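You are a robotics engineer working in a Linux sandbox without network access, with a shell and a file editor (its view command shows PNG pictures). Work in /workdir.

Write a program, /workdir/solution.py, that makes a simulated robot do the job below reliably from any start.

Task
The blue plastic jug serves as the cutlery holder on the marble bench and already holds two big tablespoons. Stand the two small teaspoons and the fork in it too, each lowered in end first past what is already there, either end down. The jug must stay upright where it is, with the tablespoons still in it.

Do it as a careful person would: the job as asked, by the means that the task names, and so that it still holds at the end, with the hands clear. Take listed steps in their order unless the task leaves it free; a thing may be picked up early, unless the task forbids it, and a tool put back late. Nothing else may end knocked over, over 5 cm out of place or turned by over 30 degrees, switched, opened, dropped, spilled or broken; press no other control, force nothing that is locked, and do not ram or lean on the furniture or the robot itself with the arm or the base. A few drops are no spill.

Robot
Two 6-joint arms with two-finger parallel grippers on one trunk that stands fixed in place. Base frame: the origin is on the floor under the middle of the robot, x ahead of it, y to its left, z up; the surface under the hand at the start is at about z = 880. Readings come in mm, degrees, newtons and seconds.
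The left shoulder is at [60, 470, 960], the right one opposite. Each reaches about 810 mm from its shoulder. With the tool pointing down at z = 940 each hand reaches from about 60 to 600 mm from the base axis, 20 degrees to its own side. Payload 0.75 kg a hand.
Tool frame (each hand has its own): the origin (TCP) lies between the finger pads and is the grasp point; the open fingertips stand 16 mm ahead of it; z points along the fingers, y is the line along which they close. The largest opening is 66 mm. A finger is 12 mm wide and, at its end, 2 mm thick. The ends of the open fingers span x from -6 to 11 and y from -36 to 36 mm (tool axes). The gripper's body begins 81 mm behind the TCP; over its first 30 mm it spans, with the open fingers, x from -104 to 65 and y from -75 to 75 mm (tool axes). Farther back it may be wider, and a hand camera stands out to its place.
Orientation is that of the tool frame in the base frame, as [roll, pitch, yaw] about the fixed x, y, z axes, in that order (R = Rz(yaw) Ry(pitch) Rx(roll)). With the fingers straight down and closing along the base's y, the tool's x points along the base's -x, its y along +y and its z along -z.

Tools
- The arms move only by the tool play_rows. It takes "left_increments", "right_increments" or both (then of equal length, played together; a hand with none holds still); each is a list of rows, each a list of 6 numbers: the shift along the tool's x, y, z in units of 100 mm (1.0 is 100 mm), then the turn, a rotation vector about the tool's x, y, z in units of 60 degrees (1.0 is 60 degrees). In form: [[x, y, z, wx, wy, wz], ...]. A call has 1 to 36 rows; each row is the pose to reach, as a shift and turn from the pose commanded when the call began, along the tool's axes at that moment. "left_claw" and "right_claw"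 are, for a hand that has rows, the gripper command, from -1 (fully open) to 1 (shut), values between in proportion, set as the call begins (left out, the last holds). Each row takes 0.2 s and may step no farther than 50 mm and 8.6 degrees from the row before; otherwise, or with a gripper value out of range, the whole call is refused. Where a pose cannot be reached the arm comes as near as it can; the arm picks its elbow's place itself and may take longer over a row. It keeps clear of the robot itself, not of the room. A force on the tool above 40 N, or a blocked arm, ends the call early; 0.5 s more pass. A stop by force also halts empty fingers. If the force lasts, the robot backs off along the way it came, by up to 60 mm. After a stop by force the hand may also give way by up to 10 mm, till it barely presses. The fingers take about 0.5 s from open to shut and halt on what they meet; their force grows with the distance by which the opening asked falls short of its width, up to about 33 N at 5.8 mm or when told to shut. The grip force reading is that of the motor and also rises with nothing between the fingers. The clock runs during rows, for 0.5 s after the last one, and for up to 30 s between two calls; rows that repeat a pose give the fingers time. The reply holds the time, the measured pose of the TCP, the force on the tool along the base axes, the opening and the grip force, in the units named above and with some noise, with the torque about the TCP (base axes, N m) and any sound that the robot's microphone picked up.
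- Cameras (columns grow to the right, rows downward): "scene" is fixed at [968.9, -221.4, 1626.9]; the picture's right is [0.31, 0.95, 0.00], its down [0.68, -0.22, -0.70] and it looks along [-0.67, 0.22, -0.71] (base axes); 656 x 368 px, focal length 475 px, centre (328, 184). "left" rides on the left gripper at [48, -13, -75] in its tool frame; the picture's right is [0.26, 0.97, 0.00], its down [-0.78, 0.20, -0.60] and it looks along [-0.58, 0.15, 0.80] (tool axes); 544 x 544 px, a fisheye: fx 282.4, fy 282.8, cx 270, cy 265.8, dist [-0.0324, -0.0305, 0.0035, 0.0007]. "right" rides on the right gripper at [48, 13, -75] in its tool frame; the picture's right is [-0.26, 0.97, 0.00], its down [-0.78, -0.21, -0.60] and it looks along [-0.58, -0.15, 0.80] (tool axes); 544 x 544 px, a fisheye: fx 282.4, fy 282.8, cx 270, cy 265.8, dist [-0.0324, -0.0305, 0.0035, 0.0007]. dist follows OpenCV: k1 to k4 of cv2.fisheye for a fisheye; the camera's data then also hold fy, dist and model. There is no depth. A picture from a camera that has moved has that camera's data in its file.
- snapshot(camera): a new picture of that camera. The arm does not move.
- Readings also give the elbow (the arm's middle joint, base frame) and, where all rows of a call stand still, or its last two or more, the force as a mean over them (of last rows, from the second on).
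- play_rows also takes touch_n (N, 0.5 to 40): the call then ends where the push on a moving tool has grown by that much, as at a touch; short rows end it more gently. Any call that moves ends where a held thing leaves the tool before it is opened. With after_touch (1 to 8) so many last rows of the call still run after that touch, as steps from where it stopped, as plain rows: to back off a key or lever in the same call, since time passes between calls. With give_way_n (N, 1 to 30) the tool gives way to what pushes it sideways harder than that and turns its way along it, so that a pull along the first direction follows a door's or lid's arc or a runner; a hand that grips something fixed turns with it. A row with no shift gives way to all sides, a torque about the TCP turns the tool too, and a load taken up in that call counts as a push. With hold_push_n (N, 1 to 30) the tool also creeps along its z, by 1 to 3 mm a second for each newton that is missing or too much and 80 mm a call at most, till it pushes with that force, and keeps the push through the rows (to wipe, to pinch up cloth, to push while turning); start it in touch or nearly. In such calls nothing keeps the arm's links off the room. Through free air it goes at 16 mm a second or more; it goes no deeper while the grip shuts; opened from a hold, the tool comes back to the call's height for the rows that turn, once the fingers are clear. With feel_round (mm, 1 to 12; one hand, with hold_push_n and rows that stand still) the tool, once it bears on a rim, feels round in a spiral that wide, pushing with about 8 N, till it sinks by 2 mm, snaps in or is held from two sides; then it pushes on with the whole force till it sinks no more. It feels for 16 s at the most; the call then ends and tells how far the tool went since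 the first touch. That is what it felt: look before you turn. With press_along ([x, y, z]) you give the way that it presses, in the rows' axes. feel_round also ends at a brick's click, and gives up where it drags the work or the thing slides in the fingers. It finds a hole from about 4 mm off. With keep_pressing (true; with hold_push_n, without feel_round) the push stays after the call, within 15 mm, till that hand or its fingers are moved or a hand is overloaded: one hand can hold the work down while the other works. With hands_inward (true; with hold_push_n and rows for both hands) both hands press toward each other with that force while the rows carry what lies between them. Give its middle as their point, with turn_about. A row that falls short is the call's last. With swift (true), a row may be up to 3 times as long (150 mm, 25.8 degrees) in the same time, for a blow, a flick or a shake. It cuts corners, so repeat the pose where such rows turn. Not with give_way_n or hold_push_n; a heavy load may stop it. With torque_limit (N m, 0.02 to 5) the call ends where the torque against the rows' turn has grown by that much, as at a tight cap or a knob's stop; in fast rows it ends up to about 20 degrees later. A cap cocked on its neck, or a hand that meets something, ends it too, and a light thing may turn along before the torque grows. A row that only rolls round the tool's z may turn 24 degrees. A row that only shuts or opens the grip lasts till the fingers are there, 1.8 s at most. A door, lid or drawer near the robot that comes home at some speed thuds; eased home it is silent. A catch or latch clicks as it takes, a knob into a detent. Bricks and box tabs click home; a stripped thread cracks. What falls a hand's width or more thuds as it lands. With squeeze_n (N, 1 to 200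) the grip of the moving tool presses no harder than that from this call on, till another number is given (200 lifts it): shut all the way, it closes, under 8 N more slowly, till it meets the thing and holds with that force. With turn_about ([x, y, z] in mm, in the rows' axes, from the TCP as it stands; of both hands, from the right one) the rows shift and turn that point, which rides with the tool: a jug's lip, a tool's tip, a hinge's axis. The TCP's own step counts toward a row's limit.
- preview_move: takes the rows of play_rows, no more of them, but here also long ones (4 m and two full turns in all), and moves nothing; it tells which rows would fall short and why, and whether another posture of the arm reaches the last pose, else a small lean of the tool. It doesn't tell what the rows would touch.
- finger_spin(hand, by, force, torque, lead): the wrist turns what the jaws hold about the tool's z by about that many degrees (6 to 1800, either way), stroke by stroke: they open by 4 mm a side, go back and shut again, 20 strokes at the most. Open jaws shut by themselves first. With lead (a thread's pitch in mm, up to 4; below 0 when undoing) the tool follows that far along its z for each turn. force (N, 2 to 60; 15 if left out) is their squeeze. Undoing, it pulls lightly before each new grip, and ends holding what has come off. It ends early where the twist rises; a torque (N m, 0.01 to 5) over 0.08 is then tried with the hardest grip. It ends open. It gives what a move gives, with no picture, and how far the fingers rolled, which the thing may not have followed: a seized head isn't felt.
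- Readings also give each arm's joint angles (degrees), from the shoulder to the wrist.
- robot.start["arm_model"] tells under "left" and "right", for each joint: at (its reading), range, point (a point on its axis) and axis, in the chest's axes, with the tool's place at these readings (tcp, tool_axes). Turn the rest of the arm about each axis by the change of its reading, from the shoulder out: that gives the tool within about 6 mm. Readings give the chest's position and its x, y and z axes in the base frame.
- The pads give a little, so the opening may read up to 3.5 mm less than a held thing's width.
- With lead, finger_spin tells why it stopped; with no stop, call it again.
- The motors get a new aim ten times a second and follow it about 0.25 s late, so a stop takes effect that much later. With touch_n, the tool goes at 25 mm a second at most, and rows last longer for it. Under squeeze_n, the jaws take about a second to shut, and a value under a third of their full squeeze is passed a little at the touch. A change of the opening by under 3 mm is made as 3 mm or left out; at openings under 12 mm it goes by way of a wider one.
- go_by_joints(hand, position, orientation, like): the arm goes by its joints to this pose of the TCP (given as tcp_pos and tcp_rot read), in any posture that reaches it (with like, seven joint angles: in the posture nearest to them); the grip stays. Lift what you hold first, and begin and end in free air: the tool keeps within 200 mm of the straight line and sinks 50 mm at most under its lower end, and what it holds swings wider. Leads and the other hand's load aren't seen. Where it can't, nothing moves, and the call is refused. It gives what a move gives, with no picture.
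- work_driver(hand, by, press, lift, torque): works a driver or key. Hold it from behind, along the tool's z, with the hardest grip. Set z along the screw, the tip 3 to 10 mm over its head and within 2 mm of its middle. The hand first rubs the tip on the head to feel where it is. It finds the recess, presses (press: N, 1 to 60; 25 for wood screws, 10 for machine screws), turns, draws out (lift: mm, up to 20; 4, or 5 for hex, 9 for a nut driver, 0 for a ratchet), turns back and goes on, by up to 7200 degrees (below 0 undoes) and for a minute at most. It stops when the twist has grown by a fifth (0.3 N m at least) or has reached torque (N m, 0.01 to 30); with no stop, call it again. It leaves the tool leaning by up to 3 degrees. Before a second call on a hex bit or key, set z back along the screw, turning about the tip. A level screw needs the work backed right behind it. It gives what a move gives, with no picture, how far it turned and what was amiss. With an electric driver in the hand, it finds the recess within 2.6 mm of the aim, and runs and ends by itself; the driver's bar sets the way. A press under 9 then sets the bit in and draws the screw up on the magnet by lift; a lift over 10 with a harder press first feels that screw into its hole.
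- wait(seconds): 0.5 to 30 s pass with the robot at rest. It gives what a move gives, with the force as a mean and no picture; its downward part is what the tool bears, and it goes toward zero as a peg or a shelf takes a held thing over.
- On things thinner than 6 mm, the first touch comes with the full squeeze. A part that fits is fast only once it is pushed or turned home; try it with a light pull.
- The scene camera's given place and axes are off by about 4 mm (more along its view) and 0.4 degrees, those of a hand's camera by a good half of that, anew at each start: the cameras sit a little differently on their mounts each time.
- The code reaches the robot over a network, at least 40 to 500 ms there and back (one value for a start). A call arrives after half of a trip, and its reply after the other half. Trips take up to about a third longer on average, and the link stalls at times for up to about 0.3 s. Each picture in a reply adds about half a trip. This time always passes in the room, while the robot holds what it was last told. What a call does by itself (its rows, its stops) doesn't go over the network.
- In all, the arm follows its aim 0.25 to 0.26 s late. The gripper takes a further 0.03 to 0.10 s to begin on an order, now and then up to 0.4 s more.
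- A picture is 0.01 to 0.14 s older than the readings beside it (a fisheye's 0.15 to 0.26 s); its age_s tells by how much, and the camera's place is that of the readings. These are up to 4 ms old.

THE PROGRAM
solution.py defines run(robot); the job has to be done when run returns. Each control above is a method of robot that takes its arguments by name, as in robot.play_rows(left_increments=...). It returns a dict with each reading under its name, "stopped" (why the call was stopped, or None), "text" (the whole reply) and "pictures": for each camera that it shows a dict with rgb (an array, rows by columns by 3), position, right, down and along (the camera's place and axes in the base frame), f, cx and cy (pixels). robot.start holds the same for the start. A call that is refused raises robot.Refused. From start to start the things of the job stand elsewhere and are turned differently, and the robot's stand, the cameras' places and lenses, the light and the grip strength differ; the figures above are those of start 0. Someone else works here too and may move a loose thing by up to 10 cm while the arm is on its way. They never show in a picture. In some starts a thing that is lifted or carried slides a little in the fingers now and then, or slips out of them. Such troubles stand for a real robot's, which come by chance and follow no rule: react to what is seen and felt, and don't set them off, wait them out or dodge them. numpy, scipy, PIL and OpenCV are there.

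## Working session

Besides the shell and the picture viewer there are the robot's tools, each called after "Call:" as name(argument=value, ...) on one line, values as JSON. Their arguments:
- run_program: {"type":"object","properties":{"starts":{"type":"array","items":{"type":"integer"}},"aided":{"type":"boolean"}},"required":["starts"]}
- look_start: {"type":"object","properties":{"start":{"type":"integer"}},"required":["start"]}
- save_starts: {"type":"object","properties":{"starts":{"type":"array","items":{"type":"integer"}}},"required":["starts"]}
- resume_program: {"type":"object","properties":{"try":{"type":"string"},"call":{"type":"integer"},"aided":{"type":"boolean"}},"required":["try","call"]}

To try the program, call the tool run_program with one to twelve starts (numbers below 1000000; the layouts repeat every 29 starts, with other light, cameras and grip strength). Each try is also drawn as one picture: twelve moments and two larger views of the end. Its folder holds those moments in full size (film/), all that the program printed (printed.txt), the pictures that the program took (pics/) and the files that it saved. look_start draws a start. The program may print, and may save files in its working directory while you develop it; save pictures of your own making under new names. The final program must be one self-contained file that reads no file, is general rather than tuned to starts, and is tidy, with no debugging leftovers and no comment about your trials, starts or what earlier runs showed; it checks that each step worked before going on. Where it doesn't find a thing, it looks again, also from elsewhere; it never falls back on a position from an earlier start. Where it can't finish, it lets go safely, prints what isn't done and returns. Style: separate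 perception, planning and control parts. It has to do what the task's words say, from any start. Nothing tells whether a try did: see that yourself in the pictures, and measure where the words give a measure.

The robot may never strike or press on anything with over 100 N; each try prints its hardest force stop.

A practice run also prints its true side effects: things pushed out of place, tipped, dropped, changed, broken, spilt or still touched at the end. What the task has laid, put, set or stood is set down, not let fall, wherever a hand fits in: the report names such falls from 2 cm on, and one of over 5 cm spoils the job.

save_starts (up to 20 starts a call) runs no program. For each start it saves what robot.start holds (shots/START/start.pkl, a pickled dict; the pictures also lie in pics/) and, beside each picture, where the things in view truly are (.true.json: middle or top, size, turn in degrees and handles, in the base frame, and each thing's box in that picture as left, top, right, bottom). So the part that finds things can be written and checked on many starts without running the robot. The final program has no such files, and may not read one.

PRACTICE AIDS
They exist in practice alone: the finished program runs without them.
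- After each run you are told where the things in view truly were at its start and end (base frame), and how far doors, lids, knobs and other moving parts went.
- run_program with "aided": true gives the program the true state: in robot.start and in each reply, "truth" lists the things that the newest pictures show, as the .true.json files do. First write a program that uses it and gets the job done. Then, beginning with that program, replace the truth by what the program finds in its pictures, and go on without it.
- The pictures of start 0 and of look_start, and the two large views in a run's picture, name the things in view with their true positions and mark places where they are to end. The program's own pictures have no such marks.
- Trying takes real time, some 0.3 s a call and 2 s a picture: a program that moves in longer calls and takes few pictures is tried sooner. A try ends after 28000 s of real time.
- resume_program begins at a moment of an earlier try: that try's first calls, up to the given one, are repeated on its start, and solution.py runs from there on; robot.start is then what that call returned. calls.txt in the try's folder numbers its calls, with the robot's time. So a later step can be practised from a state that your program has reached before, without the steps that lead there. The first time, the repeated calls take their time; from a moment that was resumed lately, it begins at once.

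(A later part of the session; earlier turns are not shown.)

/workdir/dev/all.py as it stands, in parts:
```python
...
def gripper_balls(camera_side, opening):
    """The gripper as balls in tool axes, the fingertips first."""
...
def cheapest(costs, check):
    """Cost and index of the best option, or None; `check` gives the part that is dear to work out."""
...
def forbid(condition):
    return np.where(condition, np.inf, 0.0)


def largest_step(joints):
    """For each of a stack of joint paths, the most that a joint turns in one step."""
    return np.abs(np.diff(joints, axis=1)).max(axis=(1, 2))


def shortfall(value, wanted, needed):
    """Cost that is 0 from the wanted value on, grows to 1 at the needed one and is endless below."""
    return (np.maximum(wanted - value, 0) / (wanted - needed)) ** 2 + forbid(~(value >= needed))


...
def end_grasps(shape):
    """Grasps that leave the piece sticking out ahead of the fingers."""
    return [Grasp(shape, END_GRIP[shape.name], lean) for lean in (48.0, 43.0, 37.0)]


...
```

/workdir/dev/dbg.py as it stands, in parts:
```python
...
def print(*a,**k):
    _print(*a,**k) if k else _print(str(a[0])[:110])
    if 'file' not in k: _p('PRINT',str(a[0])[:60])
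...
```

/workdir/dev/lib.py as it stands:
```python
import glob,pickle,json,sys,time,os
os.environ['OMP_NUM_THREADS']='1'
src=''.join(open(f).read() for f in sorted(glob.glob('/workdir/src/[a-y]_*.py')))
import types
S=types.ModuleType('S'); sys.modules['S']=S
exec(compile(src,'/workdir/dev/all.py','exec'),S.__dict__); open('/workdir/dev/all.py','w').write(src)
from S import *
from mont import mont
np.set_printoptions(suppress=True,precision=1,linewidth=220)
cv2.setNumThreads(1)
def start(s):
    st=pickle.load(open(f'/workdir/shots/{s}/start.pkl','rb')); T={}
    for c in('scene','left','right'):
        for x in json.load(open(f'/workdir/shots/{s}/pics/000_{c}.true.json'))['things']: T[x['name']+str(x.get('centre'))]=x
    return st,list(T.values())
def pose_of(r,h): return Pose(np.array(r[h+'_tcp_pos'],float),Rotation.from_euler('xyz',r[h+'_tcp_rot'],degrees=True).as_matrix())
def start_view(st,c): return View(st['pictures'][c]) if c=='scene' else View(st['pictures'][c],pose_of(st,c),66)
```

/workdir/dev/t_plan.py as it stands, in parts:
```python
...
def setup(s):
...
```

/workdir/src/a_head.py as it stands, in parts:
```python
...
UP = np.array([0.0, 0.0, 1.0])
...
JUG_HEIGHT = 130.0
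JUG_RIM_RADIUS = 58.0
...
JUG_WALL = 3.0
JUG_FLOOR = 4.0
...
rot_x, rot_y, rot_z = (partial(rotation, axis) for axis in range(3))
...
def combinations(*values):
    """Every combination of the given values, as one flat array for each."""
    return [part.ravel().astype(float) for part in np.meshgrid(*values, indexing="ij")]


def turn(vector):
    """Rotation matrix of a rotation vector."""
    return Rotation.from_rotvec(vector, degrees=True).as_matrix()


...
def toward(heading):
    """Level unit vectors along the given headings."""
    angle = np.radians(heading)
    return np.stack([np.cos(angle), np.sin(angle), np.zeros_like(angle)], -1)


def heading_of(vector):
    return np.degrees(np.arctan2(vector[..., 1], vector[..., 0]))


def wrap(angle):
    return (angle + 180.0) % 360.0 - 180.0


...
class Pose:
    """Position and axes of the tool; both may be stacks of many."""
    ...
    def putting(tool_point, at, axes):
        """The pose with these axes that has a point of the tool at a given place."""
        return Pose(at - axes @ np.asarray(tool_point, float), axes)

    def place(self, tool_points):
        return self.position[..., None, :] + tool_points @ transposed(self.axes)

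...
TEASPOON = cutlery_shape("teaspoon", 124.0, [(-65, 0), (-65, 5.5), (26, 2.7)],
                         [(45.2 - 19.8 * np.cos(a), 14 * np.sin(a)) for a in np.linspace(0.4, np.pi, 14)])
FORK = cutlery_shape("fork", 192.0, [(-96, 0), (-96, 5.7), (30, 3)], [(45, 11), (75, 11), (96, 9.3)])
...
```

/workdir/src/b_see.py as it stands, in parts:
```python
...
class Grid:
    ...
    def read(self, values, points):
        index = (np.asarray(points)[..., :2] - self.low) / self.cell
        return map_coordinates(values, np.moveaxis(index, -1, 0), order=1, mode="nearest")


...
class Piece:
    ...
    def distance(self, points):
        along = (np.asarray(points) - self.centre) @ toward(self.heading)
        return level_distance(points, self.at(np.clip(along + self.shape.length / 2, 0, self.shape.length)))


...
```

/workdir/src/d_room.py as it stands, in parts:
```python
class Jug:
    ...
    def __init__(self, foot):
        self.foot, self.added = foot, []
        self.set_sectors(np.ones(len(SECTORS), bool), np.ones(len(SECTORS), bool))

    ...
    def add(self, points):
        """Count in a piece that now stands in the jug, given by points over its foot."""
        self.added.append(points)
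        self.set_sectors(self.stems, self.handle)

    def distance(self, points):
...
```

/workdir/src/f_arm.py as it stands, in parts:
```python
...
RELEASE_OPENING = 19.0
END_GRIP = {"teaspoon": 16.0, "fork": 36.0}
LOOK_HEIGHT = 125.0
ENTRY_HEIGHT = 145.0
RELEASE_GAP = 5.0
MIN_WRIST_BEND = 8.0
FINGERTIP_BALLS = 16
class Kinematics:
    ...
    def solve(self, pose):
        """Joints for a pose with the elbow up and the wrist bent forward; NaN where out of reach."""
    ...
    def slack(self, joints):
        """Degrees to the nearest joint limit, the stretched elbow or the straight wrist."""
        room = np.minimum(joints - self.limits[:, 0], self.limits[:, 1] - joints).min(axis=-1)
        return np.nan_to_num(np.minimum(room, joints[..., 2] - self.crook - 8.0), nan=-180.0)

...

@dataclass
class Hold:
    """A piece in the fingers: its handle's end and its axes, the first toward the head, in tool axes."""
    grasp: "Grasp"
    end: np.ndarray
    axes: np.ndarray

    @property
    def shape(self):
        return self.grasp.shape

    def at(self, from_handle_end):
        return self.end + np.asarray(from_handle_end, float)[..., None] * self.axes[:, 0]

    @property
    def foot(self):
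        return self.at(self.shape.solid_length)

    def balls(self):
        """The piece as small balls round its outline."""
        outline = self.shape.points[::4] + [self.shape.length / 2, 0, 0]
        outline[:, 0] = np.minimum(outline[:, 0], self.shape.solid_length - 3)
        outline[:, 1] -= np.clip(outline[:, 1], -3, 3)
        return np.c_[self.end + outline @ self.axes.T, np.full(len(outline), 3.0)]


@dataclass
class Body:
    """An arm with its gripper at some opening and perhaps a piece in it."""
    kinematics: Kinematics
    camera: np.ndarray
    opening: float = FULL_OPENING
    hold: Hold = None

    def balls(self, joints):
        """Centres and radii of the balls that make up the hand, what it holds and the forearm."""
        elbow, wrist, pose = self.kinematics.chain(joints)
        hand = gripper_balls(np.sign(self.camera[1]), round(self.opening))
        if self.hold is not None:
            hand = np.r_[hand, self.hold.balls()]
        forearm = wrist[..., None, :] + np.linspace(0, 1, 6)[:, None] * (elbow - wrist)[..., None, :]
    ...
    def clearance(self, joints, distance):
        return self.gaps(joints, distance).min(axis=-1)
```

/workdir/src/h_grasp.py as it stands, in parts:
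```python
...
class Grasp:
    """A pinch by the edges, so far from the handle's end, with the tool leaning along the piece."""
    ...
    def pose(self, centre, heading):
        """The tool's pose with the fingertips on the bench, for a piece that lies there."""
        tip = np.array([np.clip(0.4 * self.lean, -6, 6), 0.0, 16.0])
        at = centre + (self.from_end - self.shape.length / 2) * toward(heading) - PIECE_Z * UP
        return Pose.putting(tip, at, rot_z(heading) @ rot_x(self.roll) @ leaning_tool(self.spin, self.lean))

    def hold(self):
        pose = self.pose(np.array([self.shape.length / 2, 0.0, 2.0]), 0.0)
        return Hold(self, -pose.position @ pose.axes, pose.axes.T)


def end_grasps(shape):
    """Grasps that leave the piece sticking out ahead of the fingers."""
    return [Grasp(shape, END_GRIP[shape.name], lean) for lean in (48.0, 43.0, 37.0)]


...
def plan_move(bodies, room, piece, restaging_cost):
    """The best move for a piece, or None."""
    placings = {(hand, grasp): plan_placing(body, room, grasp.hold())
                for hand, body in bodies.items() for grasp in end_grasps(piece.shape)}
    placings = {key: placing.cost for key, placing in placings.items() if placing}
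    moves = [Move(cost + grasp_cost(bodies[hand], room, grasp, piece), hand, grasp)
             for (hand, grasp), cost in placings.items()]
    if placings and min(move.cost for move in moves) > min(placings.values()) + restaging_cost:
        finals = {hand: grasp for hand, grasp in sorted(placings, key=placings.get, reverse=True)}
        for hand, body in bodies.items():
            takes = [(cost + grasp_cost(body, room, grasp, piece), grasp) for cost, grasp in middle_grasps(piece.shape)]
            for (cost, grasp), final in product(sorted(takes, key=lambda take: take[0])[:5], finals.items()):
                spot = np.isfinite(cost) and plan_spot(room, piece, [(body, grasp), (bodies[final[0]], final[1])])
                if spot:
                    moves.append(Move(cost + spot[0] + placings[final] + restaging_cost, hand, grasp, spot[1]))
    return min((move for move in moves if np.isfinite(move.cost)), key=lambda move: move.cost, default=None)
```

View /workdir/dev/m.png

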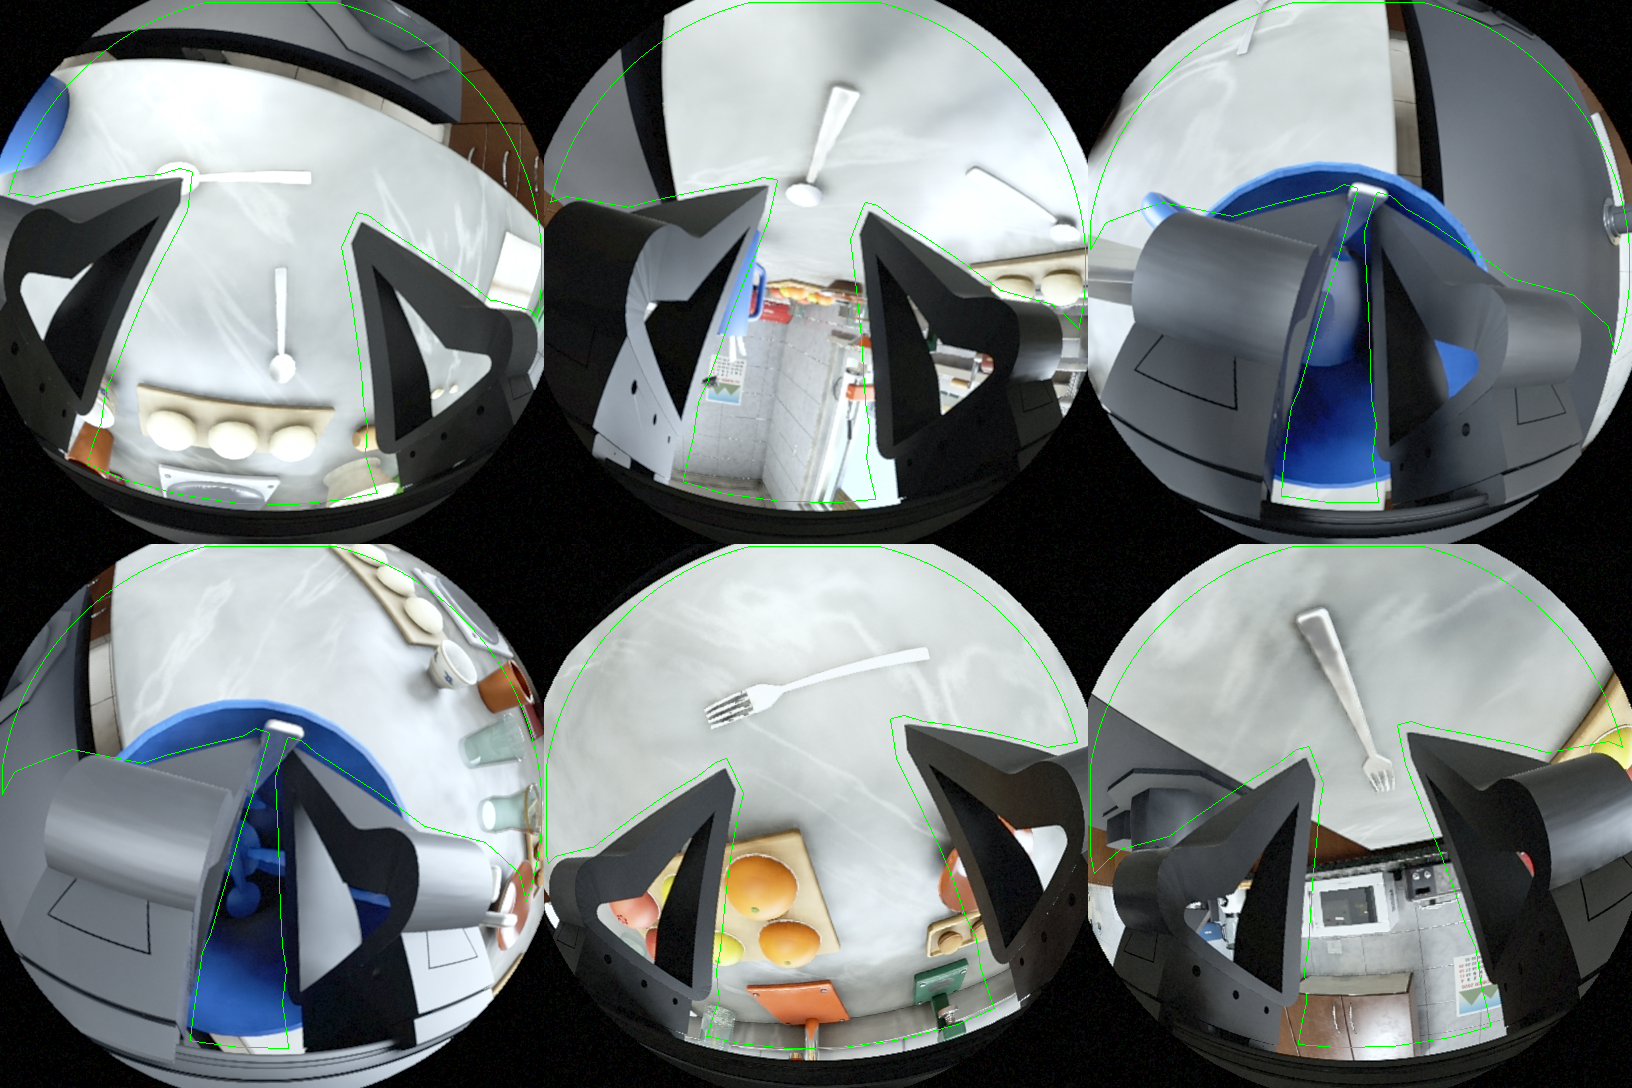

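```bash
cd /workdir; cat > dev/sub.py <<'E'
def sub(path,old,new,count=1):
    path='/workdir/src/'+path
    s=open(path).read(); assert old in s,(path,old); open(path,'w').write(s.replace(old,new,count))
def between(path,a,b,new):
    path='/workdir/src/'+path
    s=open(path).read(); i=s.index(a); j=s.index(b,i) if b else len(s); open(path,'w').write(s[:i]+new+s[j:])
E
cd dev; python3 - <<'E'
from sub import *
sub('f_arm.py','''END_GRIP = {"teaspoon": 16.0, "fork": 36.0}
LOOK_HEIGHT = 125.0
ENTRY_HEIGHT = 145.0
RELEASE_GAP = 5.0
''','''END_GRIPS = {"teaspoon": [(22.0, 0.0)], "fork": [(68.0, 0.0), (118.0, 180.0)]}
LOOK_HEIGHT = 125.0
ENTRY_HEIGHT = 150.0
WALL_GAP = 6.0
''')
sub('f_arm.py','''    @property
    def foot(self):
        return self.at(self.shape.solid_length)
''','''    @property
    def foot(self):
        """The end that the fingers lean toward."""
        return self.at(0.0 if self.grasp.spin else self.shape.solid_length)
''')
sub('h_grasp.py','''tip = np.array([np.clip(0.4 * self.lean, -6, 6), 0.0, 16.0])''','''tip = np.array([4.0 + np.clip(0.4 * self.lean, -7, 7), 0.0, 16.0])''')
sub('h_grasp.py','''np.array([self.shape.length / 2, 0.0, 2.0]), 0.0)''','''np.array([self.shape.length / 2, 0.0, 0.0]), 0.0)''')
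sub('h_grasp.py','''    return [Grasp(shape, END_GRIP[shape.name], lean) for lean in (48.0, 43.0, 37.0)]''','''    return [Grasp(shape, from_end, lean, spin)
            for from_end, spin in END_GRIPS[shape.name] for lean in (48.0, 43.0, 37.0)]''')
between('h_grasp.py','@dataclass\nclass Placing','@dataclass\nclass Move','''@dataclass
class Placing:
    """How a held piece goes into the jug; the fields may be stacks.

    Its foot enters in the middle of the mouth and comes down at a place over the jug's foot.  The
    tool ends with the given axes; higher up it is swung from them, which spares the arm some reach.
    """
    foot: np.ndarray
    axes: np.ndarray
    swing: np.ndarray
    side: float
    cost: float = 0.0

    def pose(self, hold, jug_foot, above):
        inward = np.interp(above, [40, 120], [0, 1]) * self.foot * [1, 1, 0]
        swing = np.interp(above, [40, ENTRY_HEIGHT], [0, 1]) * self.swing
        return Pose.putting(hold.foot, jug_foot + self.foot - inward + above * UP, turn(swing) @ self.axes)

    def joints(self, body, jug_foot, above):
        return body.kinematics.solve(self.pose(body.hold, jug_foot, above))

    def resting(self, shape):
        """Points along the piece once its top has tipped against the wall."""
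        rise = min(shape.solid_length, JUG_HEIGHT)
        run = (JUG_RIM_RADIUS - 5) * toward(self.side) - self.foot * [1, 1, 0] + rise * UP
        along = np.linspace(0, shape.solid_length, 60)[:, None] * run / np.linalg.norm(run)
        return np.concatenate([self.foot + along[:count] + across * toward(self.side + 90)
                               for across, count in ((0, 60), (-9, 16), (9, 16))])


def plan_placing(body, room, hold):
    """The best way to lower the piece, leaning so that its top will tip to a free wall."""
    side, lean, spin, back, around = combinations(
        np.arange(0, 360, 10), (11, 13, 16), (-50, -25, 0, 25, 50), (0, 16, 30), (-30, 0, 30))
    radius = JUG_RIM_RADIUS - JUG_WALL - WALL_GAP - JUG_HEIGHT * np.sin(np.radians(lean))
    piece_axes = turn(toward(side + 90) * lean[:, None]) @ rot_z(side + spin + 180) @ rot_y(90)
    outward = heading_of(room.jug.foot - body.kinematics.shoulder)
    options = Placing(toward(side) * radius[:, None] + JUG_FLOOR * UP,
                      piece_axes @ rot_z(hold.grasp.spin) @ hold.axes.T,
                      np.outer(back, toward(outward - 90)) + np.outer(around, UP), side)
    poses = [options.pose(hold, room.jug.foot, above) for above in (3, 20, 40, 65, 90, 120, ENTRY_HEIGHT)]
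    joints = np.stack([body.kinematics.solve(pose) for pose in poses], 1)
    costs = (shortfall(body.kinematics.slack(joints).min(axis=1), 14, 3) + (spin / 45) ** 2 + ((lean - 14) / 5) ** 2
             + (back / 40) ** 2 + (around / 60) ** 2 + forbid(~(largest_step(joints) < 35)))
    empty, piece = replace(body, opening=RELEASE_OPENING, hold=None), hold.balls()

    def clearance_costs(batch):
        gaps = empty.gaps(joints[batch], room.jug.distance).min(axis=1)
        load = room.jug.distance(np.stack([pose[batch].place(piece[:, :3]) for pose in poses], 1)) - piece[:, 3]
        return (2 * shortfall(gaps[:, :FINGERTIP_BALLS].min(axis=1), 8, 0)
                + 5 * shortfall(gaps[:, FINGERTIP_BALLS:].min(axis=1), 18, 2)
                + 3 * shortfall(load.min(axis=(1, 2)), 4, -8)
                + 4 * shortfall(empty.clearance(joints[batch, 0], room.clutter_distance), 20, -20))

    best = cheapest(costs, clearance_costs)
    if best is None:
        return None
    cost, index = best
    return Placing(options.foot[index], options.axes[index], options.swing[index], side[index], cost)


''')
sub('h_grasp.py','''        finals = {hand: grasp for hand, grasp in sorted(placings, key=placings.get, reverse=True)}
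''','''        finals = {(hand, grasp.spin): (hand, grasp) for hand, grasp in sorted(placings, key=placings.get)[::-1]}
''')
sub('h_grasp.py','finals.items()','finals.values()')
E
cat t_plan3.py
```

```text
from t_plan import *
for s in map(int,sys.argv[1:]):
    room,B,y=setup(s); print(s,room.jug.foot,y)
    for sh in(TEASPOON,FORK):
      for h,b in B.items():
        o=[]
        for g in end_grasps(sh):
            pl=plan_placing(b,room,g.hold())
            o.append(f'c{pl.cost:.1f} s{wrap(pl.side-y):.0f} q{b.kinematics.solve(pl.pose(g.hold(),room.jug.foot,0)).round()}' if pl else None)
        print(sh.name[0],h,o)
```

```bash
cd /workdir/dev; cat t_plan.py; cat > t_plan3.py <<'E'
from t_plan import *
if os.environ.get('G'): S.END_GRIPS.update(eval(os.environ['G']))
for s in map(int,sys.argv[1:]):
    room,B,y=setup(s); print(s,room.jug.foot,y)
    for sh in(TEASPOON,FORK):
      for h,b in B.items():
        o=[]
        for g in end_grasps(sh):
            pl=plan_placing(b,room,g.hold())
            o.append(f'c{pl.cost:.1f} s{wrap(pl.side-y):4.0f} r{np.hypot(*pl.foot[:2]):.0f}' if pl else '-')
        print(' ',sh.name[0],h[0],' | '.join(o))
E
time G='{"teaspoon":[(22.,0.),(84.,180.)]}' python3 t_plan3.py 0 1 2 3 4 5 7 9
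```

```text
from lib import *
def setup(s):
    st,T=start(s); v=start_view(st,'scene'); room=Room(); foot=find_jug(v); room.jug=Jug(foot)
    J=[x for x in T if x['name']=='measuring jug']
    if not J: return None
    y=J[0]['yaw']; d=wrap(SECTORS-y); room.jug.set_sectors((d>-4)&(d<30),abs(d)<4)
    room.pieces=[Piece(TEASPOON if t['name']=='teaspoon' else FORK,np.r_[t['centre'][:2],884],t['yaw']+90) for t in T if t['name'] in('teaspoon','fork')]
    room.pieces.sort(key=lambda p:p.shape.length)
    room.take_in(v)
    # stand-in for hand views
    X=room.grid.points; cl=[t for t in T if t['name'] in('tea glass','arak glass','coffee cup')]
    if cl: room.votes[(X[...,0]<cl[0]['centre'][0]-65)&(X[...,0]>room.front_edge)]=1
    room.update_clutter()
    B={h:Body(Kinematics(st,h),np.array([48,13*(1 if h=='right' else -1),-75.])) for h in('left','right')}
    return room,B,y
if __name__=='__main__':
  for s in range(int(sys.argv[1]),int(sys.argv[2])):
    r=setup(s)
    if not r: continue
    room,B,y=r; out=f'{s:2d} e{room.front_edge:.0f}'; t0=time.time()
    for p in list(room.pieces):
        m=plan_move(B,room,p,3.0); out+=' | '+p.shape.name[0]
        if m and m.spot:
            out+=f' R({m.hand[0]}{m.cost:.1f})'; room.pieces[[q is p for q in room.pieces].index(True)]=p=m.spot; m=plan_move(B,room,p,6.0)
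        if not m or m.spot: out+=' NONE'; continue
        h=m.grasp.hold(); pl=plan_placing(B[m.hand],room,h); b=replace(B[m.hand],opening=19)
        q=b.kinematics.solve(pl.pose(h,room.jug.foot,0))
        out+=f' {m.hand[0]}{m.grasp.lean:.0f} c{m.cost:.1f}/{pl.cost:.1f} s{wrap(pl.side-y):4.0f} r{np.hypot(*pl.foot[:2]):.0f} w{np.linalg.norm(pl.swing):.0f} g{b.clearance(q,room.things_distance):.0f}'
        room.jug.add(pl.resting(p.shape)); room.pieces=[q for q in room.pieces if q is not p]
    print(out,f'{time.time()-t0:.0f}s',flush=True)
0 [530.2 102.2 880. ] -88.0
  t l c5.2 s  88 r24 | c4.2 s  78 r20 | c3.6 s  78 r20 | c6.0 s  78 r24 | c6.0 s  88 r24 | -
  t r - | - | - | - | - | -
  f l c5.5 s  68 r24 | c3.1 s  98 r24 | c3.1 s  98 r24 | c4.6 s  88 r24 | c2.9 s  98 r24 | c2.9 s  88 r24
  f r - | - | - | - | - | -
1 [509.2  76.5 880. ] -137.0
  t l c5.2 s  77 r20 | c4.4 s  77 r20 | c3.6 s  77 r20 | c7.0 s  77 r24 | c6.7 s  87 r24 | -
  t r - | - | - | - | - | -
  f l c3.1 s 107 r24 | c3.3 s 107 r24 | c3.5 s  87 r24 | c3.3 s 117 r24 | c3.7 s  77 r24 | c3.0 s  87 r24
  f r - | - | - | - | - | -
2 [457.1  63.3 880. ] 100.0
  t l c3.9 s 170 r20 | - | - | - | - | -
  t r - | - | c5.9 s -40 r24 | - | - | -
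  f l c2.0 s-130 r20 | c3.1 s-170 r20 | c2.9 s-160 r20 | c2.1 s-130 r20 | c3.1 s-180 r20 | c3.0 s -70 r24
  f r - | - | - | - | - | -
3 [361.7 114.9 880. ] 4.0
  t l c4.0 s-144 r20 | c4.2 s -44 r20 | c3.8 s -64 r24 | c7.3 s  76 r24 | c7.5 s  86 r13 | -
  t r - | - | c5.0 s  76 r24 | - | - | -
  f l c2.0 s-134 r24 | c2.7 s -74 r24 | c2.9 s -64 r24 | c2.1 s-134 r20 | c2.8 s-134 r13 | c2.5 s -64 r24
  f r - | - | - | - | - | -
4 [360.4  40.1 880. ] -112.0
  t l c4.0 s 162 r13 | c3.8 s  82 r20 | c3.5 s  82 r13 | c6.7 s  82 r24 | c6.2 s  82 r13 | -
  t r c4.0 s-158 r20 | - | - | - | - | -
  f l c2.5 s 152 r20 | c2.7 s 102 r24 | c2.6 s  92 r24 | c2.6 s 102 r24 | c3.0 s  92 r24 | c2.6 s  92 r24
  f r c2.3 s-168 r20 | c2.9 s-158 r20 | c3.1 s-158 r20 | c2.6 s 152 r20 | c3.1 s-148 r20 | c4.6 s-158 r13
5 [299.3 122.9 880. ] -35.0
  t l c4.0 s-145 r20 | c4.0 s  75 r20 | c3.4 s -55 r13 | c6.9 s -55 r24 | c6.2 s -55 r13 | -
  t r - | c5.2 s  85 r24 | c3.6 s  85 r13 | - | c6.8 s  85 r24 | -
  f l c2.2 s-125 r20 | c2.9 s  95 r24 | c2.6 s -65 r24 | c2.5 s-135 r24 | c2.8 s-135 r13 | c2.4 s -65 r24
  f r - | - | c3.4 s  95 r24 | - | - | c3.1 s  95 r24
7 [406.   71.6 880. ] -77.0
  t l c5.0 s  87 r20 | c4.2 s -53 r20 | c3.5 s  77 r13 | c6.0 s -53 r24 | c6.2 s  87 r24 | -
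  t r - | - | - | - | - | -
  f l c2.7 s  97 r24 | c2.8 s  97 r24 | c2.8 s  97 r24 | c2.6 s  97 r20 | c2.8 s  97 r24 | c2.7 s -63 r24
  f r - | - | c7.2 s 127 r20 | - | - | c5.5 s 107 r24
9 [470. 152. 880.] -177.0
  t l c3.6 s-143 r20 | c4.0 s  77 r20 | c3.5 s  77 r13 | c5.9 s  77 r24 | c5.8 s  87 r24 | -
  t r - | - | - | - | - | -
  f l c1.9 s 157 r20 | c2.6 s  97 r24 | c3.0 s  97 r24 | c1.9 s 157 r20 | c2.6 s  97 r24 | c2.7 s  87 r24
  f r - | - | - | - | - | -
real	0m27.036s
user	0m26.651s
sys	0m0.352s
```

```bash
cd /workdir/dev; cat > t_plan4.py <<'E'
from t_plan import *
if os.environ.get('G'): S.END_GRIPS.update(eval(os.environ['G']))
for s in map(int,sys.argv[1:]):
    room,B,y=setup(s); print(s,room.jug.foot,y)
    for sh in(TEASPOON,FORK):
        b=B['left']
        for g in end_grasps(sh)[:3]:
            h=g.hold(); pl=plan_placing(b,room,h)
            if not pl: continue
            bb=replace(b,hold=h,opening=19); e=replace(bb,hold=None)
            A=(3,20,40,65,90,120,150)
            q=np.array([pl.joints(bb,room.jug.foot,a) for a in A]); G=e.gaps(q,room.jug.distance); n=G.shape[1]
            ld=bb.gaps(q,room.jug.distance)[:,n-6:-6]
            k=np.unravel_index(G[:,16:].argmin(),G[:,16:].shape); ball=np.r_[gripper_balls(-1.,19),np.zeros((6,4))][k[1]+16]
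            print(' ',sh.name[0],g.lean,f'c{pl.cost:.1f} s{wrap(pl.side-y):4.0f} r{np.hypot(*pl.foot[:2]):.0f} tip{G[:,:16].min():.0f} body{G[:,16:].min():.0f}@{A[k[0]]}{ball} load{ld.min(axis=1).round()} slack{b.kinematics.slack(q).min():.0f} sw{pl.swing}')
E
python3 t_plan4.py 0 3 5 9;  G='{"teaspoon":[(17.,0.)]}' python3 t_plan4.py 0 3 | grep -v ' f '
```

```text
0 [530.2 102.2 880. ] -88.0
  t 48.0 c5.2 s  88 r24 tip4 body5@3[ 10.   61.  -95.   16.1] load[-2. -2. -3.  6. 14. 30. 42.] slack15 sw[ -9.9 -12.6   0. ]
  t 43.0 c4.2 s  78 r20 tip5 body8@3[ 17.7  29.6 -49.   12.8] load[-5. -5. -5.  1. 14. 30. 42.] slack28 sw[ -9.9 -12.6   0. ]
  t 37.0 c3.6 s  78 r20 tip5 body9@3[-17.1 -30.5 -62.   13.8] load[-5. -5. -5.  1. 13. 30. 40.] slack14 sw[0. 0. 0.]
  f 48.0 c5.5 s  68 r24 tip2 body7@3[ 17.7  29.6 -49.   12.8] load[-5. -5. -1.  3. 16. 34. 45.] slack15 sw[ -9.9 -12.6   0. ]
  f 43.0 c3.1 s  98 r24 tip2 body12@3[ 17.7  29.6 -49.   12.8] load[ 1.  0.  2. 12. 20. 35. 45.] slack7 sw[ -9.9 -12.6   0. ]
  f 37.0 c3.1 s  98 r24 tip2 body10@3[-17.5  29.6 -49.   12.8] load[ 1.  0.  2. 12. 20. 35. 45.] slack22 sw[ -9.9 -12.6   0. ]
3 [361.7 114.9 880. ] 4.0
  t 48.0 c4.0 s-144 r20 tip5 body5@3[ -72.    -9.  -109.    13.8] load[ 0.  3. 11. 23. 27. 35. 47.] slack33 sw[-12.2 -10.4   0. ]
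  t 43.0 c4.2 s -44 r20 tip5 body8@3[ 17.7 -29.6 -49.   12.8] load[-5. -5. -5.  0. 14. 30. 40.] slack11 sw[-12.2 -10.4   0. ]
  t 37.0 c3.8 s -64 r24 tip4 body8@3[-17.1 -30.5 -62.   13.8] load[-3. -2. -2.  7. 14. 30. 40.] slack13 sw[0. 0. 0.]
  f 48.0 c2.0 s-134 r24 tip2 body14@3[ -72.    -9.  -109.    13.8] load[ 2.  7. 11. 23. 30. 37. 47.] slack12 sw[0. 0. 0.]
  f 43.0 c2.7 s -74 r24 tip2 body10@3[-17.1 -30.5 -62.   13.8] load[ 2.  2.  3. 13. 19. 33. 43.] slack22 sw[0. 0. 0.]
  f 37.0 c2.9 s -64 r24 tip2 body12@3[ 17.7 -29.6 -49.   12.8] load[-0. -1.  1. 10. 18. 33. 43.] slack12 sw[0. 0. 0.]
5 [299.3 122.9 880. ] -35.0
  t 48.0 c4.0 s-145 r20 tip5 body5@3[ -72.    -9.  -109.    13.8] load[ 0.  2. 11. 21. 28. 36. 47.] slack18 sw[-13.2  -9.1   0. ]
  t 43.0 c4.0 s  75 r20 tip5 body8@3[ 17.7  29.6 -49.   12.8] load[-5. -5. -5.  2. 13. 30. 40.] slack13 sw[0. 0. 0.]
  t 37.0 c3.4 s -55 r13 tip6 body9@3[ 17.7 -29.6 -49.   12.8] load[-5. -5. -5.  3. 15. 30. 39.] slack38 sw[0. 0. 0.]
  f 48.0 c2.2 s-125 r20 tip2 body14@3[-17.1 -30.5 -62.   13.8] load[-1.  3.  9. 22. 29. 38. 49.] slack24 sw[-13.2  -9.1   0. ]
  f 43.0 c2.9 s  95 r24 tip2 body11@3[-17.5  29.6 -49.   12.8] load[-0. -0.  1. 12. 19. 35. 45.] slack14 sw[-13.2  -9.1   0. ]
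  f 37.0 c2.6 s -65 r24 tip2 body12@3[ 17.7 -29.6 -49.   12.8] load[-0. -1.  1. 10. 17. 33. 43.] slack46 sw[0. 0. 0.]
9 [470. 152. 880.] -177.0
  t 48.0 c3.6 s-143 r20 tip5 body6@3[-10.  -36.6 -95.   16.1] load[ 0.  2. 10. 21. 26. 33. 45.] slack34 sw[ -9.8 -12.6   0. ]
  t 43.0 c4.0 s  77 r20 tip5 body8@3[ 17.7  29.6 -49.   12.8] load[-5. -5. -5.  1. 13. 30. 40.] slack18 sw[0. 0. 0.]
  t 37.0 c3.5 s  77 r13 tip6 body9@3[ 17.7  29.6 -49.   12.8] load[-5. -5. -5.  1. 14. 29. 40.] slack22 sw[0. 0. 0.]
  f 48.0 c1.9 s 157 r20 tip2 body15@3[-17.1  30.5 -62.   13.8] load[-1.  4. 11. 24. 29. 36. 47.] slack14 sw[0. 0. 0.]
  f 43.0 c2.6 s  97 r24 tip2 body12@3[ 17.7  29.6 -49.   12.8] load[ 1.  0.  2. 12. 19. 33. 43.] slack29 sw[0. 0. 0.]
  f 37.0 c3.0 s  97 r24 tip2 body10@3[-17.5  29.6 -49.   12.8] load[ 1.  0.  2. 12. 19. 33. 43.] slack39 sw[0. 0. 0.]
0 [530.2 102.2 880. ] -88.0
  t 48.0 c4.5 s  88 r24 tip4 body7@3[ 17.7  29.6 -49.   12.8] load[-2. -2. -3.  6. 14. 30. 42.] slack13 sw[ -9.9 -12.6   0. ]
  t 43.0 c4.0 s  88 r24 tip4 body9@3[ 17.7  29.6 -49.   12.8] load[-2. -2. -3.  6. 14. 30. 42.] slack25 sw[ -9.9 -12.6   0. ]
  t 37.0 c3.5 s  88 r24 tip4 body10@3[ 17.7  29.6 -49.   12.8] load[-2. -2. -3.  6. 14. 30. 42.] slack35 sw[ -9.9 -12.6   0. ]
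3 [361.7 114.9 880. ] 4.0
  t 48.0 c3.1 s-134 r20 tip4 body7@3[-10.  -36.6 -95.   16.1] load[ 1.  1.  9. 21. 25. 33. 45.] slack16 sw[0. 0. 0.]
  t 43.0 c4.2 s -34 r20 tip4 body8@3[ 12.  -19.2 -16.    6.4] load[-5. -5. -5. -1. 14. 31. 40.] slack21 sw[0. 0. 0.]
  t 37.0 c3.5 s -64 r24 tip4 body9@3[ 10.  -61.  -95.   16.1] load[-3. -2. -2.  7. 14. 30. 40.] slack12 sw[0. 0. 0.]
```

```bash
cd /workdir/dev; python3 - <<'E'
from sub import *
sub('f_arm.py','"teaspoon": [(22.0, 0.0)]','"teaspoon": [(19.0, 0.0)]')
E
sed -i 's/plan_move(B,room,p,3.0)/plan_move(B,room,p,3.0)/; s/s{wrap(pl.side-y):4.0f}/{"U" if m.grasp.spin else ""} s{wrap(pl.side-y):4.0f}/' t_plan.py
(python3 t_plan.py 0 15 > o1.txt &  python3 t_plan.py 15 29 > o2.txt; wait); cat o1.txt o2.txt
```

```text
 0 e287 | t l37 c3.5/3.5  s  88 r24 w16 g4 | t l37 c3.6/3.6  s  88 r20 w16 g4 | f R(r7.0) l37 c3.3/3.3 U s  88 r20 w16 g3 3s
 1 e356 | t l37 c3.7/3.6  s  77 r20 w0 g4 | t l37 c4.3/3.6  s  77 r20 w0 g4 | f l48 c3.9/3.4  s 107 r20 w16 g2 2s
 2 e269 | t R(l6.6) l48 c3.4/3.4  s 160 r13 w16 g5 | t R(l7.3) l48 c3.4/3.4  s 160 r13 w16 g5 | f R(r5.6) l48 c2.0/2.0  s-130 r20 w16 g2 6s
 3 e293 | t R(l7.7) l48 c3.3/3.3  s-134 r13 w0 g5 | t l48 c3.4/3.4  s-134 r13 w0 g5 | f l48 c2.6/2.6  s -74 r24 w0 g2 7s
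 4 e242 | t l37 c4.0/3.5  s  82 r20 w0 g4 | t R(l8.7) l37 c3.5/3.5  s  82 r20 w0 g4 | f r48 c2.3/2.3  s-168 r20 w16 g2 7s
 5 e248 | t l37 c3.4/3.4  s -55 r20 w0 g4 | t l37 c3.4/3.4  s -55 r20 w0 g4 | f r37 c3.1/3.1 U s  95 r24 w16 g2 6s
 6 e290 | t l37 c3.4/3.1  s -61 r24 w0 g4 | t l37 c3.6/3.5  s -61 r20 w0 g4 | f r37 c4.4/4.1 U s  69 r24 w16 g2 4s
 7 e350 | t R(l6.7) l37 c3.4/3.4  s  77 r20 w0 g4 | t R(l6.7) l37 c3.4/3.4  s  77 r20 w0 g4 | f r37 c8.0/6.2 U s 107 r24 w16 g2 7s
 8 e296 | t R(l7.6) l48 c3.3/3.3  s-141 r20 w16 g4 | t l37 c3.3/3.3  s -51 r20 w16 g4 | f r37 c3.5/3.5 U s -71 r20 w16 g2 5s
 9 e350 | t l37 c4.5/3.3  s  87 r24 w0 g4 | t R(l7.6) l48 c3.2/3.2  s 167 r20 w0 g4 | f R(r8.8) l48 c2.1/2.1  s-133 r24 w16 g2 8s
10 e269 | t l48 c3.0/3.0  s 164 r20 w16 g4 | t R(l7.2) l37 c3.6/3.6  s  84 r20 w16 g4 | f r37 c6.5/6.4  s-156 r24 w16 g2 4s
11 e296 | t R(l7.2) l37 c3.2/3.2  s  88 r24 w0 g4 | t R(l6.8) l37 c3.5/3.5  s  88 r20 w0 g4 | f R(r7.1) l48 c3.1/3.0 U s 148 r20 w16 g3 8s
12 e341 | t l37 c3.5/3.4  s -62 r24 w0 g4 | t l37 c3.5/3.5  s -62 r20 w0 g4 | f R(r7.6) l48 c3.4/2.7  s  98 r24 w16 g2 7s
13 e293 | t l37 c3.8/3.2  s  85 r20 w0 g4 | t l37 c3.2/3.2  s  85 r20 w0 g4 | f R(r6.5) l48 c2.9/2.8 U s 145 r20 w16 g3 6s
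14 e257 | t R(l6.8) r48 c3.7/3.7  s-171 r20 w16 g4 | t R(l8.7) r48 c5.0/5.0  s-171 r20 w16 g4 | f r48 c3.0/3.0 U s-121 r20 w16 g3 4s
15 e308 | t l37 c3.4/3.4  s -46 r20 w0 g4 | t l37 c4.6/3.4  s -46 r20 w0 g4 | f R(r6.4) r37 c3.1/3.1 U s  84 r24 w0 g2 6s
16 e266 | t l37 c4.1/3.6  s -53 r20 w16 g4 | t R(l8.0) l37 c3.6/3.6  s -53 r20 w16 g4 | f r48 c2.6/2.6 U s  97 r24 w16 g2 7s
17 e251 | t l48 c3.4/2.9  s 164 r20 w0 g4 | t l37 c3.5/3.4  s  84 r20 w0 g4 | f r48 c2.5/2.5 U s-136 r20 w16 g3 6s
18 e284 | t R(l8.3) l37 c3.1/3.1  s -64 r24 w0 g4 | t l48 c3.1/3.1  s 166 r20 w0 g4 | f r37 c4.0/4.0  s -64 r24 w16 g2 7s
19 e356 | t R(l6.8) l37 c3.3/3.3  s  87 r24 w0 g4 | t l37 c6.6/3.6  s  87 r20 w0 g4 | f R(r6.0) l48 c2.1/2.1  s 157 r24 w16 g2 6s
21 e248 | t l37 c4.2/3.3  s -57 r20 w16 g4 | t l37 c3.7/3.3  s -57 r20 w16 g4 | f r37 c3.5/3.5  s -67 r24 w16 g-0 5s
22 e302 | t l48 c3.4/3.4  s 162 r13 w16 g5 | t R(l6.8) l37 c3.6/3.6  s  72 r20 w0 g4 | f R(r7.3) l48 c3.1/2.8  s 102 r20 w0 g2 7s
23 e344 | t R(l6.5) l48 c3.2/3.2  s 163 r20 w16 g4 | t R(l8.4) l48 c4.1/4.1  s-137 r20 w16 g3 | f r37 c4.3/3.1  s -77 r24 w16 g2 5s
24 e278 | t l48 c3.0/3.0  s 166 r20 w16 g4 | t l37 c3.7/3.6  s -54 r20 w16 g4 | f R(r5.6) l48 c2.3/2.3  s-124 r20 w16 g2 5s
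25 e242 | t l37 c4.3/4.3  s  85 r24 w16 g4 | t R(l9.5) l37 c4.5/4.4  s  85 r24 w16 g4 | f R(r6.9) l43 c3.5/3.5  s 165 r24 w16 g2 4s
26 e272 | t l37 c3.3/3.3  s -61 r24 w0 g4 | t l37 c3.4/3.4  s  89 r24 w0 g4 | f R(r5.2) l48 c2.2/2.2 U s 159 r20 w16 g3 9s
27 e296 | t R(l7.0) l48 c3.5/3.5  s-136 r13 w16 g5 | t R(l7.4) l48 c3.6/3.6  s-136 r13 w16 g5 | f r37 c5.1/2.7 U s  94 r24 w0 g2 9s
28 e251 | t l37 c3.4/3.4  s  86 r20 w0 g4 | t R(l6.6) l37 c3.4/3.4  s  86 r20 w0 g4 | f r43 c3.2/3.2  s 166 r24 w16 g2 6s
```

```bash
cd /workdir/dev; python3 - <<'E'
from sub import *
sub('f_arm.py','WALL_GAP = 6.0\n','PINCH_RADIUS = 42.0\n')
sub('h_grasp.py','(11, 13, 16), (-50','(9, 11, 13, 15), (-50')
sub('h_grasp.py','''    radius = JUG_RIM_RADIUS - JUG_WALL - WALL_GAP - JUG_HEIGHT * np.sin(np.radians(lean))
''','''    radius = PINCH_RADIUS - np.linalg.norm(hold.foot - hold.at(hold.grasp.from_end)) * np.sin(np.radians(lean))
''')
sub('h_grasp.py','''forbid(~(largest_step(joints) < 35)))
    empty''','''forbid(~(largest_step(joints) < 35))
             + sum(4 * shortfall(np.abs(wrap(side - taken)), 70, 0) for taken in room.jug.taken_sides))
    empty''')
sub('d_room.py','''        self.foot, self.added = foot, []
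''','''        self.foot, self.added, self.taken_sides = foot, [], []
''')
sub('d_room.py','''        self.added.append(points)
''','''        self.added.append(points)
        self.taken_sides.append(heading_of(points[points[:, 2].argmax()]))
''')
E
(python3 t_plan.py 0 15 > o1.txt &  python3 t_plan.py 15 29 > o2.txt; wait); cat o1.txt o2.txt
```

```text
 0 e287 | t l37 c3.2/3.2  s  78 r18 w0 g6 | t l37 c7.2/7.2  s  78 r18 w0 g6 | f R(r7.0) l48 c3.2/3.2  s 138 r23 w16 g3 5s
 1 e356 | t l37 c3.4/3.3  s  77 r18 w0 g6 | t l37 c8.0/7.3  s  77 r18 w0 g6 | f l48 c3.1/2.6  s 177 r23 w16 g3 3s
 2 e269 | t R(l6.3) l48 c3.0/3.0  s-180 r18 w16 g5 | t l37 c7.8/4.3  s -70 r26 w16 g5 | f r37 c5.4/5.3 U s -40 r24 w16 g7 6s
 3 e293 | t R(l7.4) l48 c3.0/3.0  s-174 r18 w16 g5 | t l37 c3.3/3.3  s -44 r18 w0 g6 | f l48 c2.7/2.7  s-104 r18 w0 g3 8s
 4 e242 | t l37 c3.6/3.1  s  72 r18 w0 g6 | t R(l8.6) l48 c3.3/3.3  s 162 r15 w16 g6 | f r48 c2.2/2.2  s-148 r18 w16 g7 7s
 5 e248 | t l37 c3.1/3.1  s -45 r18 w0 g5 | t l48 c3.2/3.2  s-155 r18 w16 g5 | f r37 c2.4/2.4 U s  95 r24 w16 g7 6s
 6 e290 | t l43 c3.4/3.1  s -61 r26 w0 g6 | t l37 c5.0/4.9  s  59 r18 w16 g1 | f r43 c3.9/3.9  s 109 r23 w16 g3 5s
 7 e350 | t R(l6.4) l37 c3.1/3.1  s  77 r18 w0 g6 | t R(l6.6) l43 c3.3/3.3  s -63 r26 w16 g6 | f r43 c6.1/4.1 U s 177 r15 w16 g3 8s
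 8 e296 | t R(l7.3) l48 c3.0/2.9  s-141 r18 w16 g6 | t l37 c3.1/3.1  s -51 r15 w16 g6 | f r48 c4.0/4.0 U s  49 r15 w16 g2 6s
 9 e350 | t l37 c4.3/3.1  s  77 r18 w0 g6 | t R(l7.2) l48 c2.9/2.9  s-173 r18 w0 g5 | f R(r9.5) l48 c2.8/2.8  s-123 r18 w16 g3 7s
10 e269 | t l37 c3.3/3.3  s  74 r18 w16 g6 | t R(l7.1) l48 c3.4/3.4  s 164 r18 w16 g4 | f r43 c5.6/5.5  s-176 r18 w16 g3 4s
11 e296 | t R(l7.0) l43 c3.1/3.1  s  88 r26 w0 g6 | t R(l9.4) l37 c6.0/6.0  s  58 r18 w0 g1 | f R(r6.7) l48 c2.1/2.1  s-172 r18 w16 g3 7s
12 e341 | t l37 c3.2/3.1  s  78 r18 w0 g6 | t l37 c3.1/3.1  s -52 r18 w0 g6 | f r37 c5.8/5.8  s 148 r23 w16 g3 5s
13 e293 | t l37 c3.6/3.0  s  85 r15 w0 g6 | t l48 c3.8/3.8  s 155 r15 w16 g5 | f R(r6.8) l37 c3.1/2.8 U s -35 r15 w16 g5 6s
14 e257 | t l37 c4.8/4.8  s  99 r26 w16 g4 | t R(l6.7) r48 c3.0/3.0  s-171 r18 w16 g5 | f r37 c2.0/2.0 U s -71 r24 w16 g7 4s
15 e308 | t l37 c3.1/3.1  s -46 r18 w0 g6 | t l37 c5.3/4.1  s  64 r18 w16 g3 | f R(r6.0) r48 c2.9/2.9  s 174 r23 w16 g3 8s
16 e266 | t l48 c3.7/3.1  s-143 r18 w16 g5 | t R(l7.7) l37 c3.3/3.3  s -53 r18 w16 g6 | f r48 c2.1/2.1 U s  97 r24 w0 g7 9s
17 e251 | t l37 c3.1/3.1  s  84 r18 w0 g6 | t l48 c3.0/3.0  s-176 r18 w16 g5 | f r37 c2.0/2.0 U s -66 r24 w16 g7 6s
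18 e284 | t R(l8.1) l48 c2.7/2.7  s 166 r18 w0 g6 | t l43 c3.0/3.0  s -64 r26 w0 g6 | f r43 c3.4/3.4  s  46 r14 w16 g3 7s
19 e356 | t R(l6.5) l48 c3.0/3.0  s 167 r18 w16 g5 | t l37 c6.2/3.3  s  87 r18 w0 g6 | f R(r6.8) l48 c2.8/2.8  s-153 r14 w16 g3 7s
21 e248 | t l37 c4.0/3.1  s -57 r15 w16 g6 | t l48 c3.7/2.9  s-157 r18 w0 g5 | f r48 c3.2/3.2  s  63 r14 w16 g3 5s
22 e302 | t l48 c3.3/3.3  s 172 r18 w16 g5 | t R(l6.5) l37 c3.3/3.3  s  72 r18 w0 g6 | f R(r6.8) r43 c3.7/3.7  s-138 r18 w16 g3 7s
23 e344 | t R(l6.5) l48 c3.1/3.1  s 173 r22 w16 g4 | t R(l8.5) l48 c4.2/4.2  s-137 r15 w16 g5 | f r37 c3.6/2.4  s -37 r14 w16 g7 6s
24 e278 | t l48 c3.0/3.0  s-174 r18 w16 g5 | t l37 c3.6/3.5  s -54 r18 w16 g6 | f R(r6.1) l48 c2.8/2.8  s-124 r18 w16 g3 5s
25 e242 | t l37 c3.9/3.9  s  95 r22 w16 g6 | t R(l11.7) l48 c6.5/6.5  s-145 r22 w16 g0 | f R(r7.0) l48 c3.6/3.6  s 175 r18 w16 g3 5s
26 e272 | t l48 c3.1/3.1  s 169 r18 w16 g5 | t l37 c3.2/3.2  s -61 r18 w0 g6 | f R(r5.1) l37 c1.9/1.9 U s  89 r24 w0 g7 8s
27 e296 | t R(l6.7) l37 c3.2/3.2  s -46 r18 w0 g6 | t R(l7.0) l48 c3.2/3.2  s-146 r18 w16 g6 | f r37 c4.4/1.9 U s  94 r24 w0 g7 10s
28 e251 | t l37 c3.1/3.1  s  86 r18 w0 g6 | t R(l6.5) l37 c3.3/3.3  s -54 r18 w16 g6 | f r48 c1.9/1.9  s-154 r18 w16 g3 7s
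```

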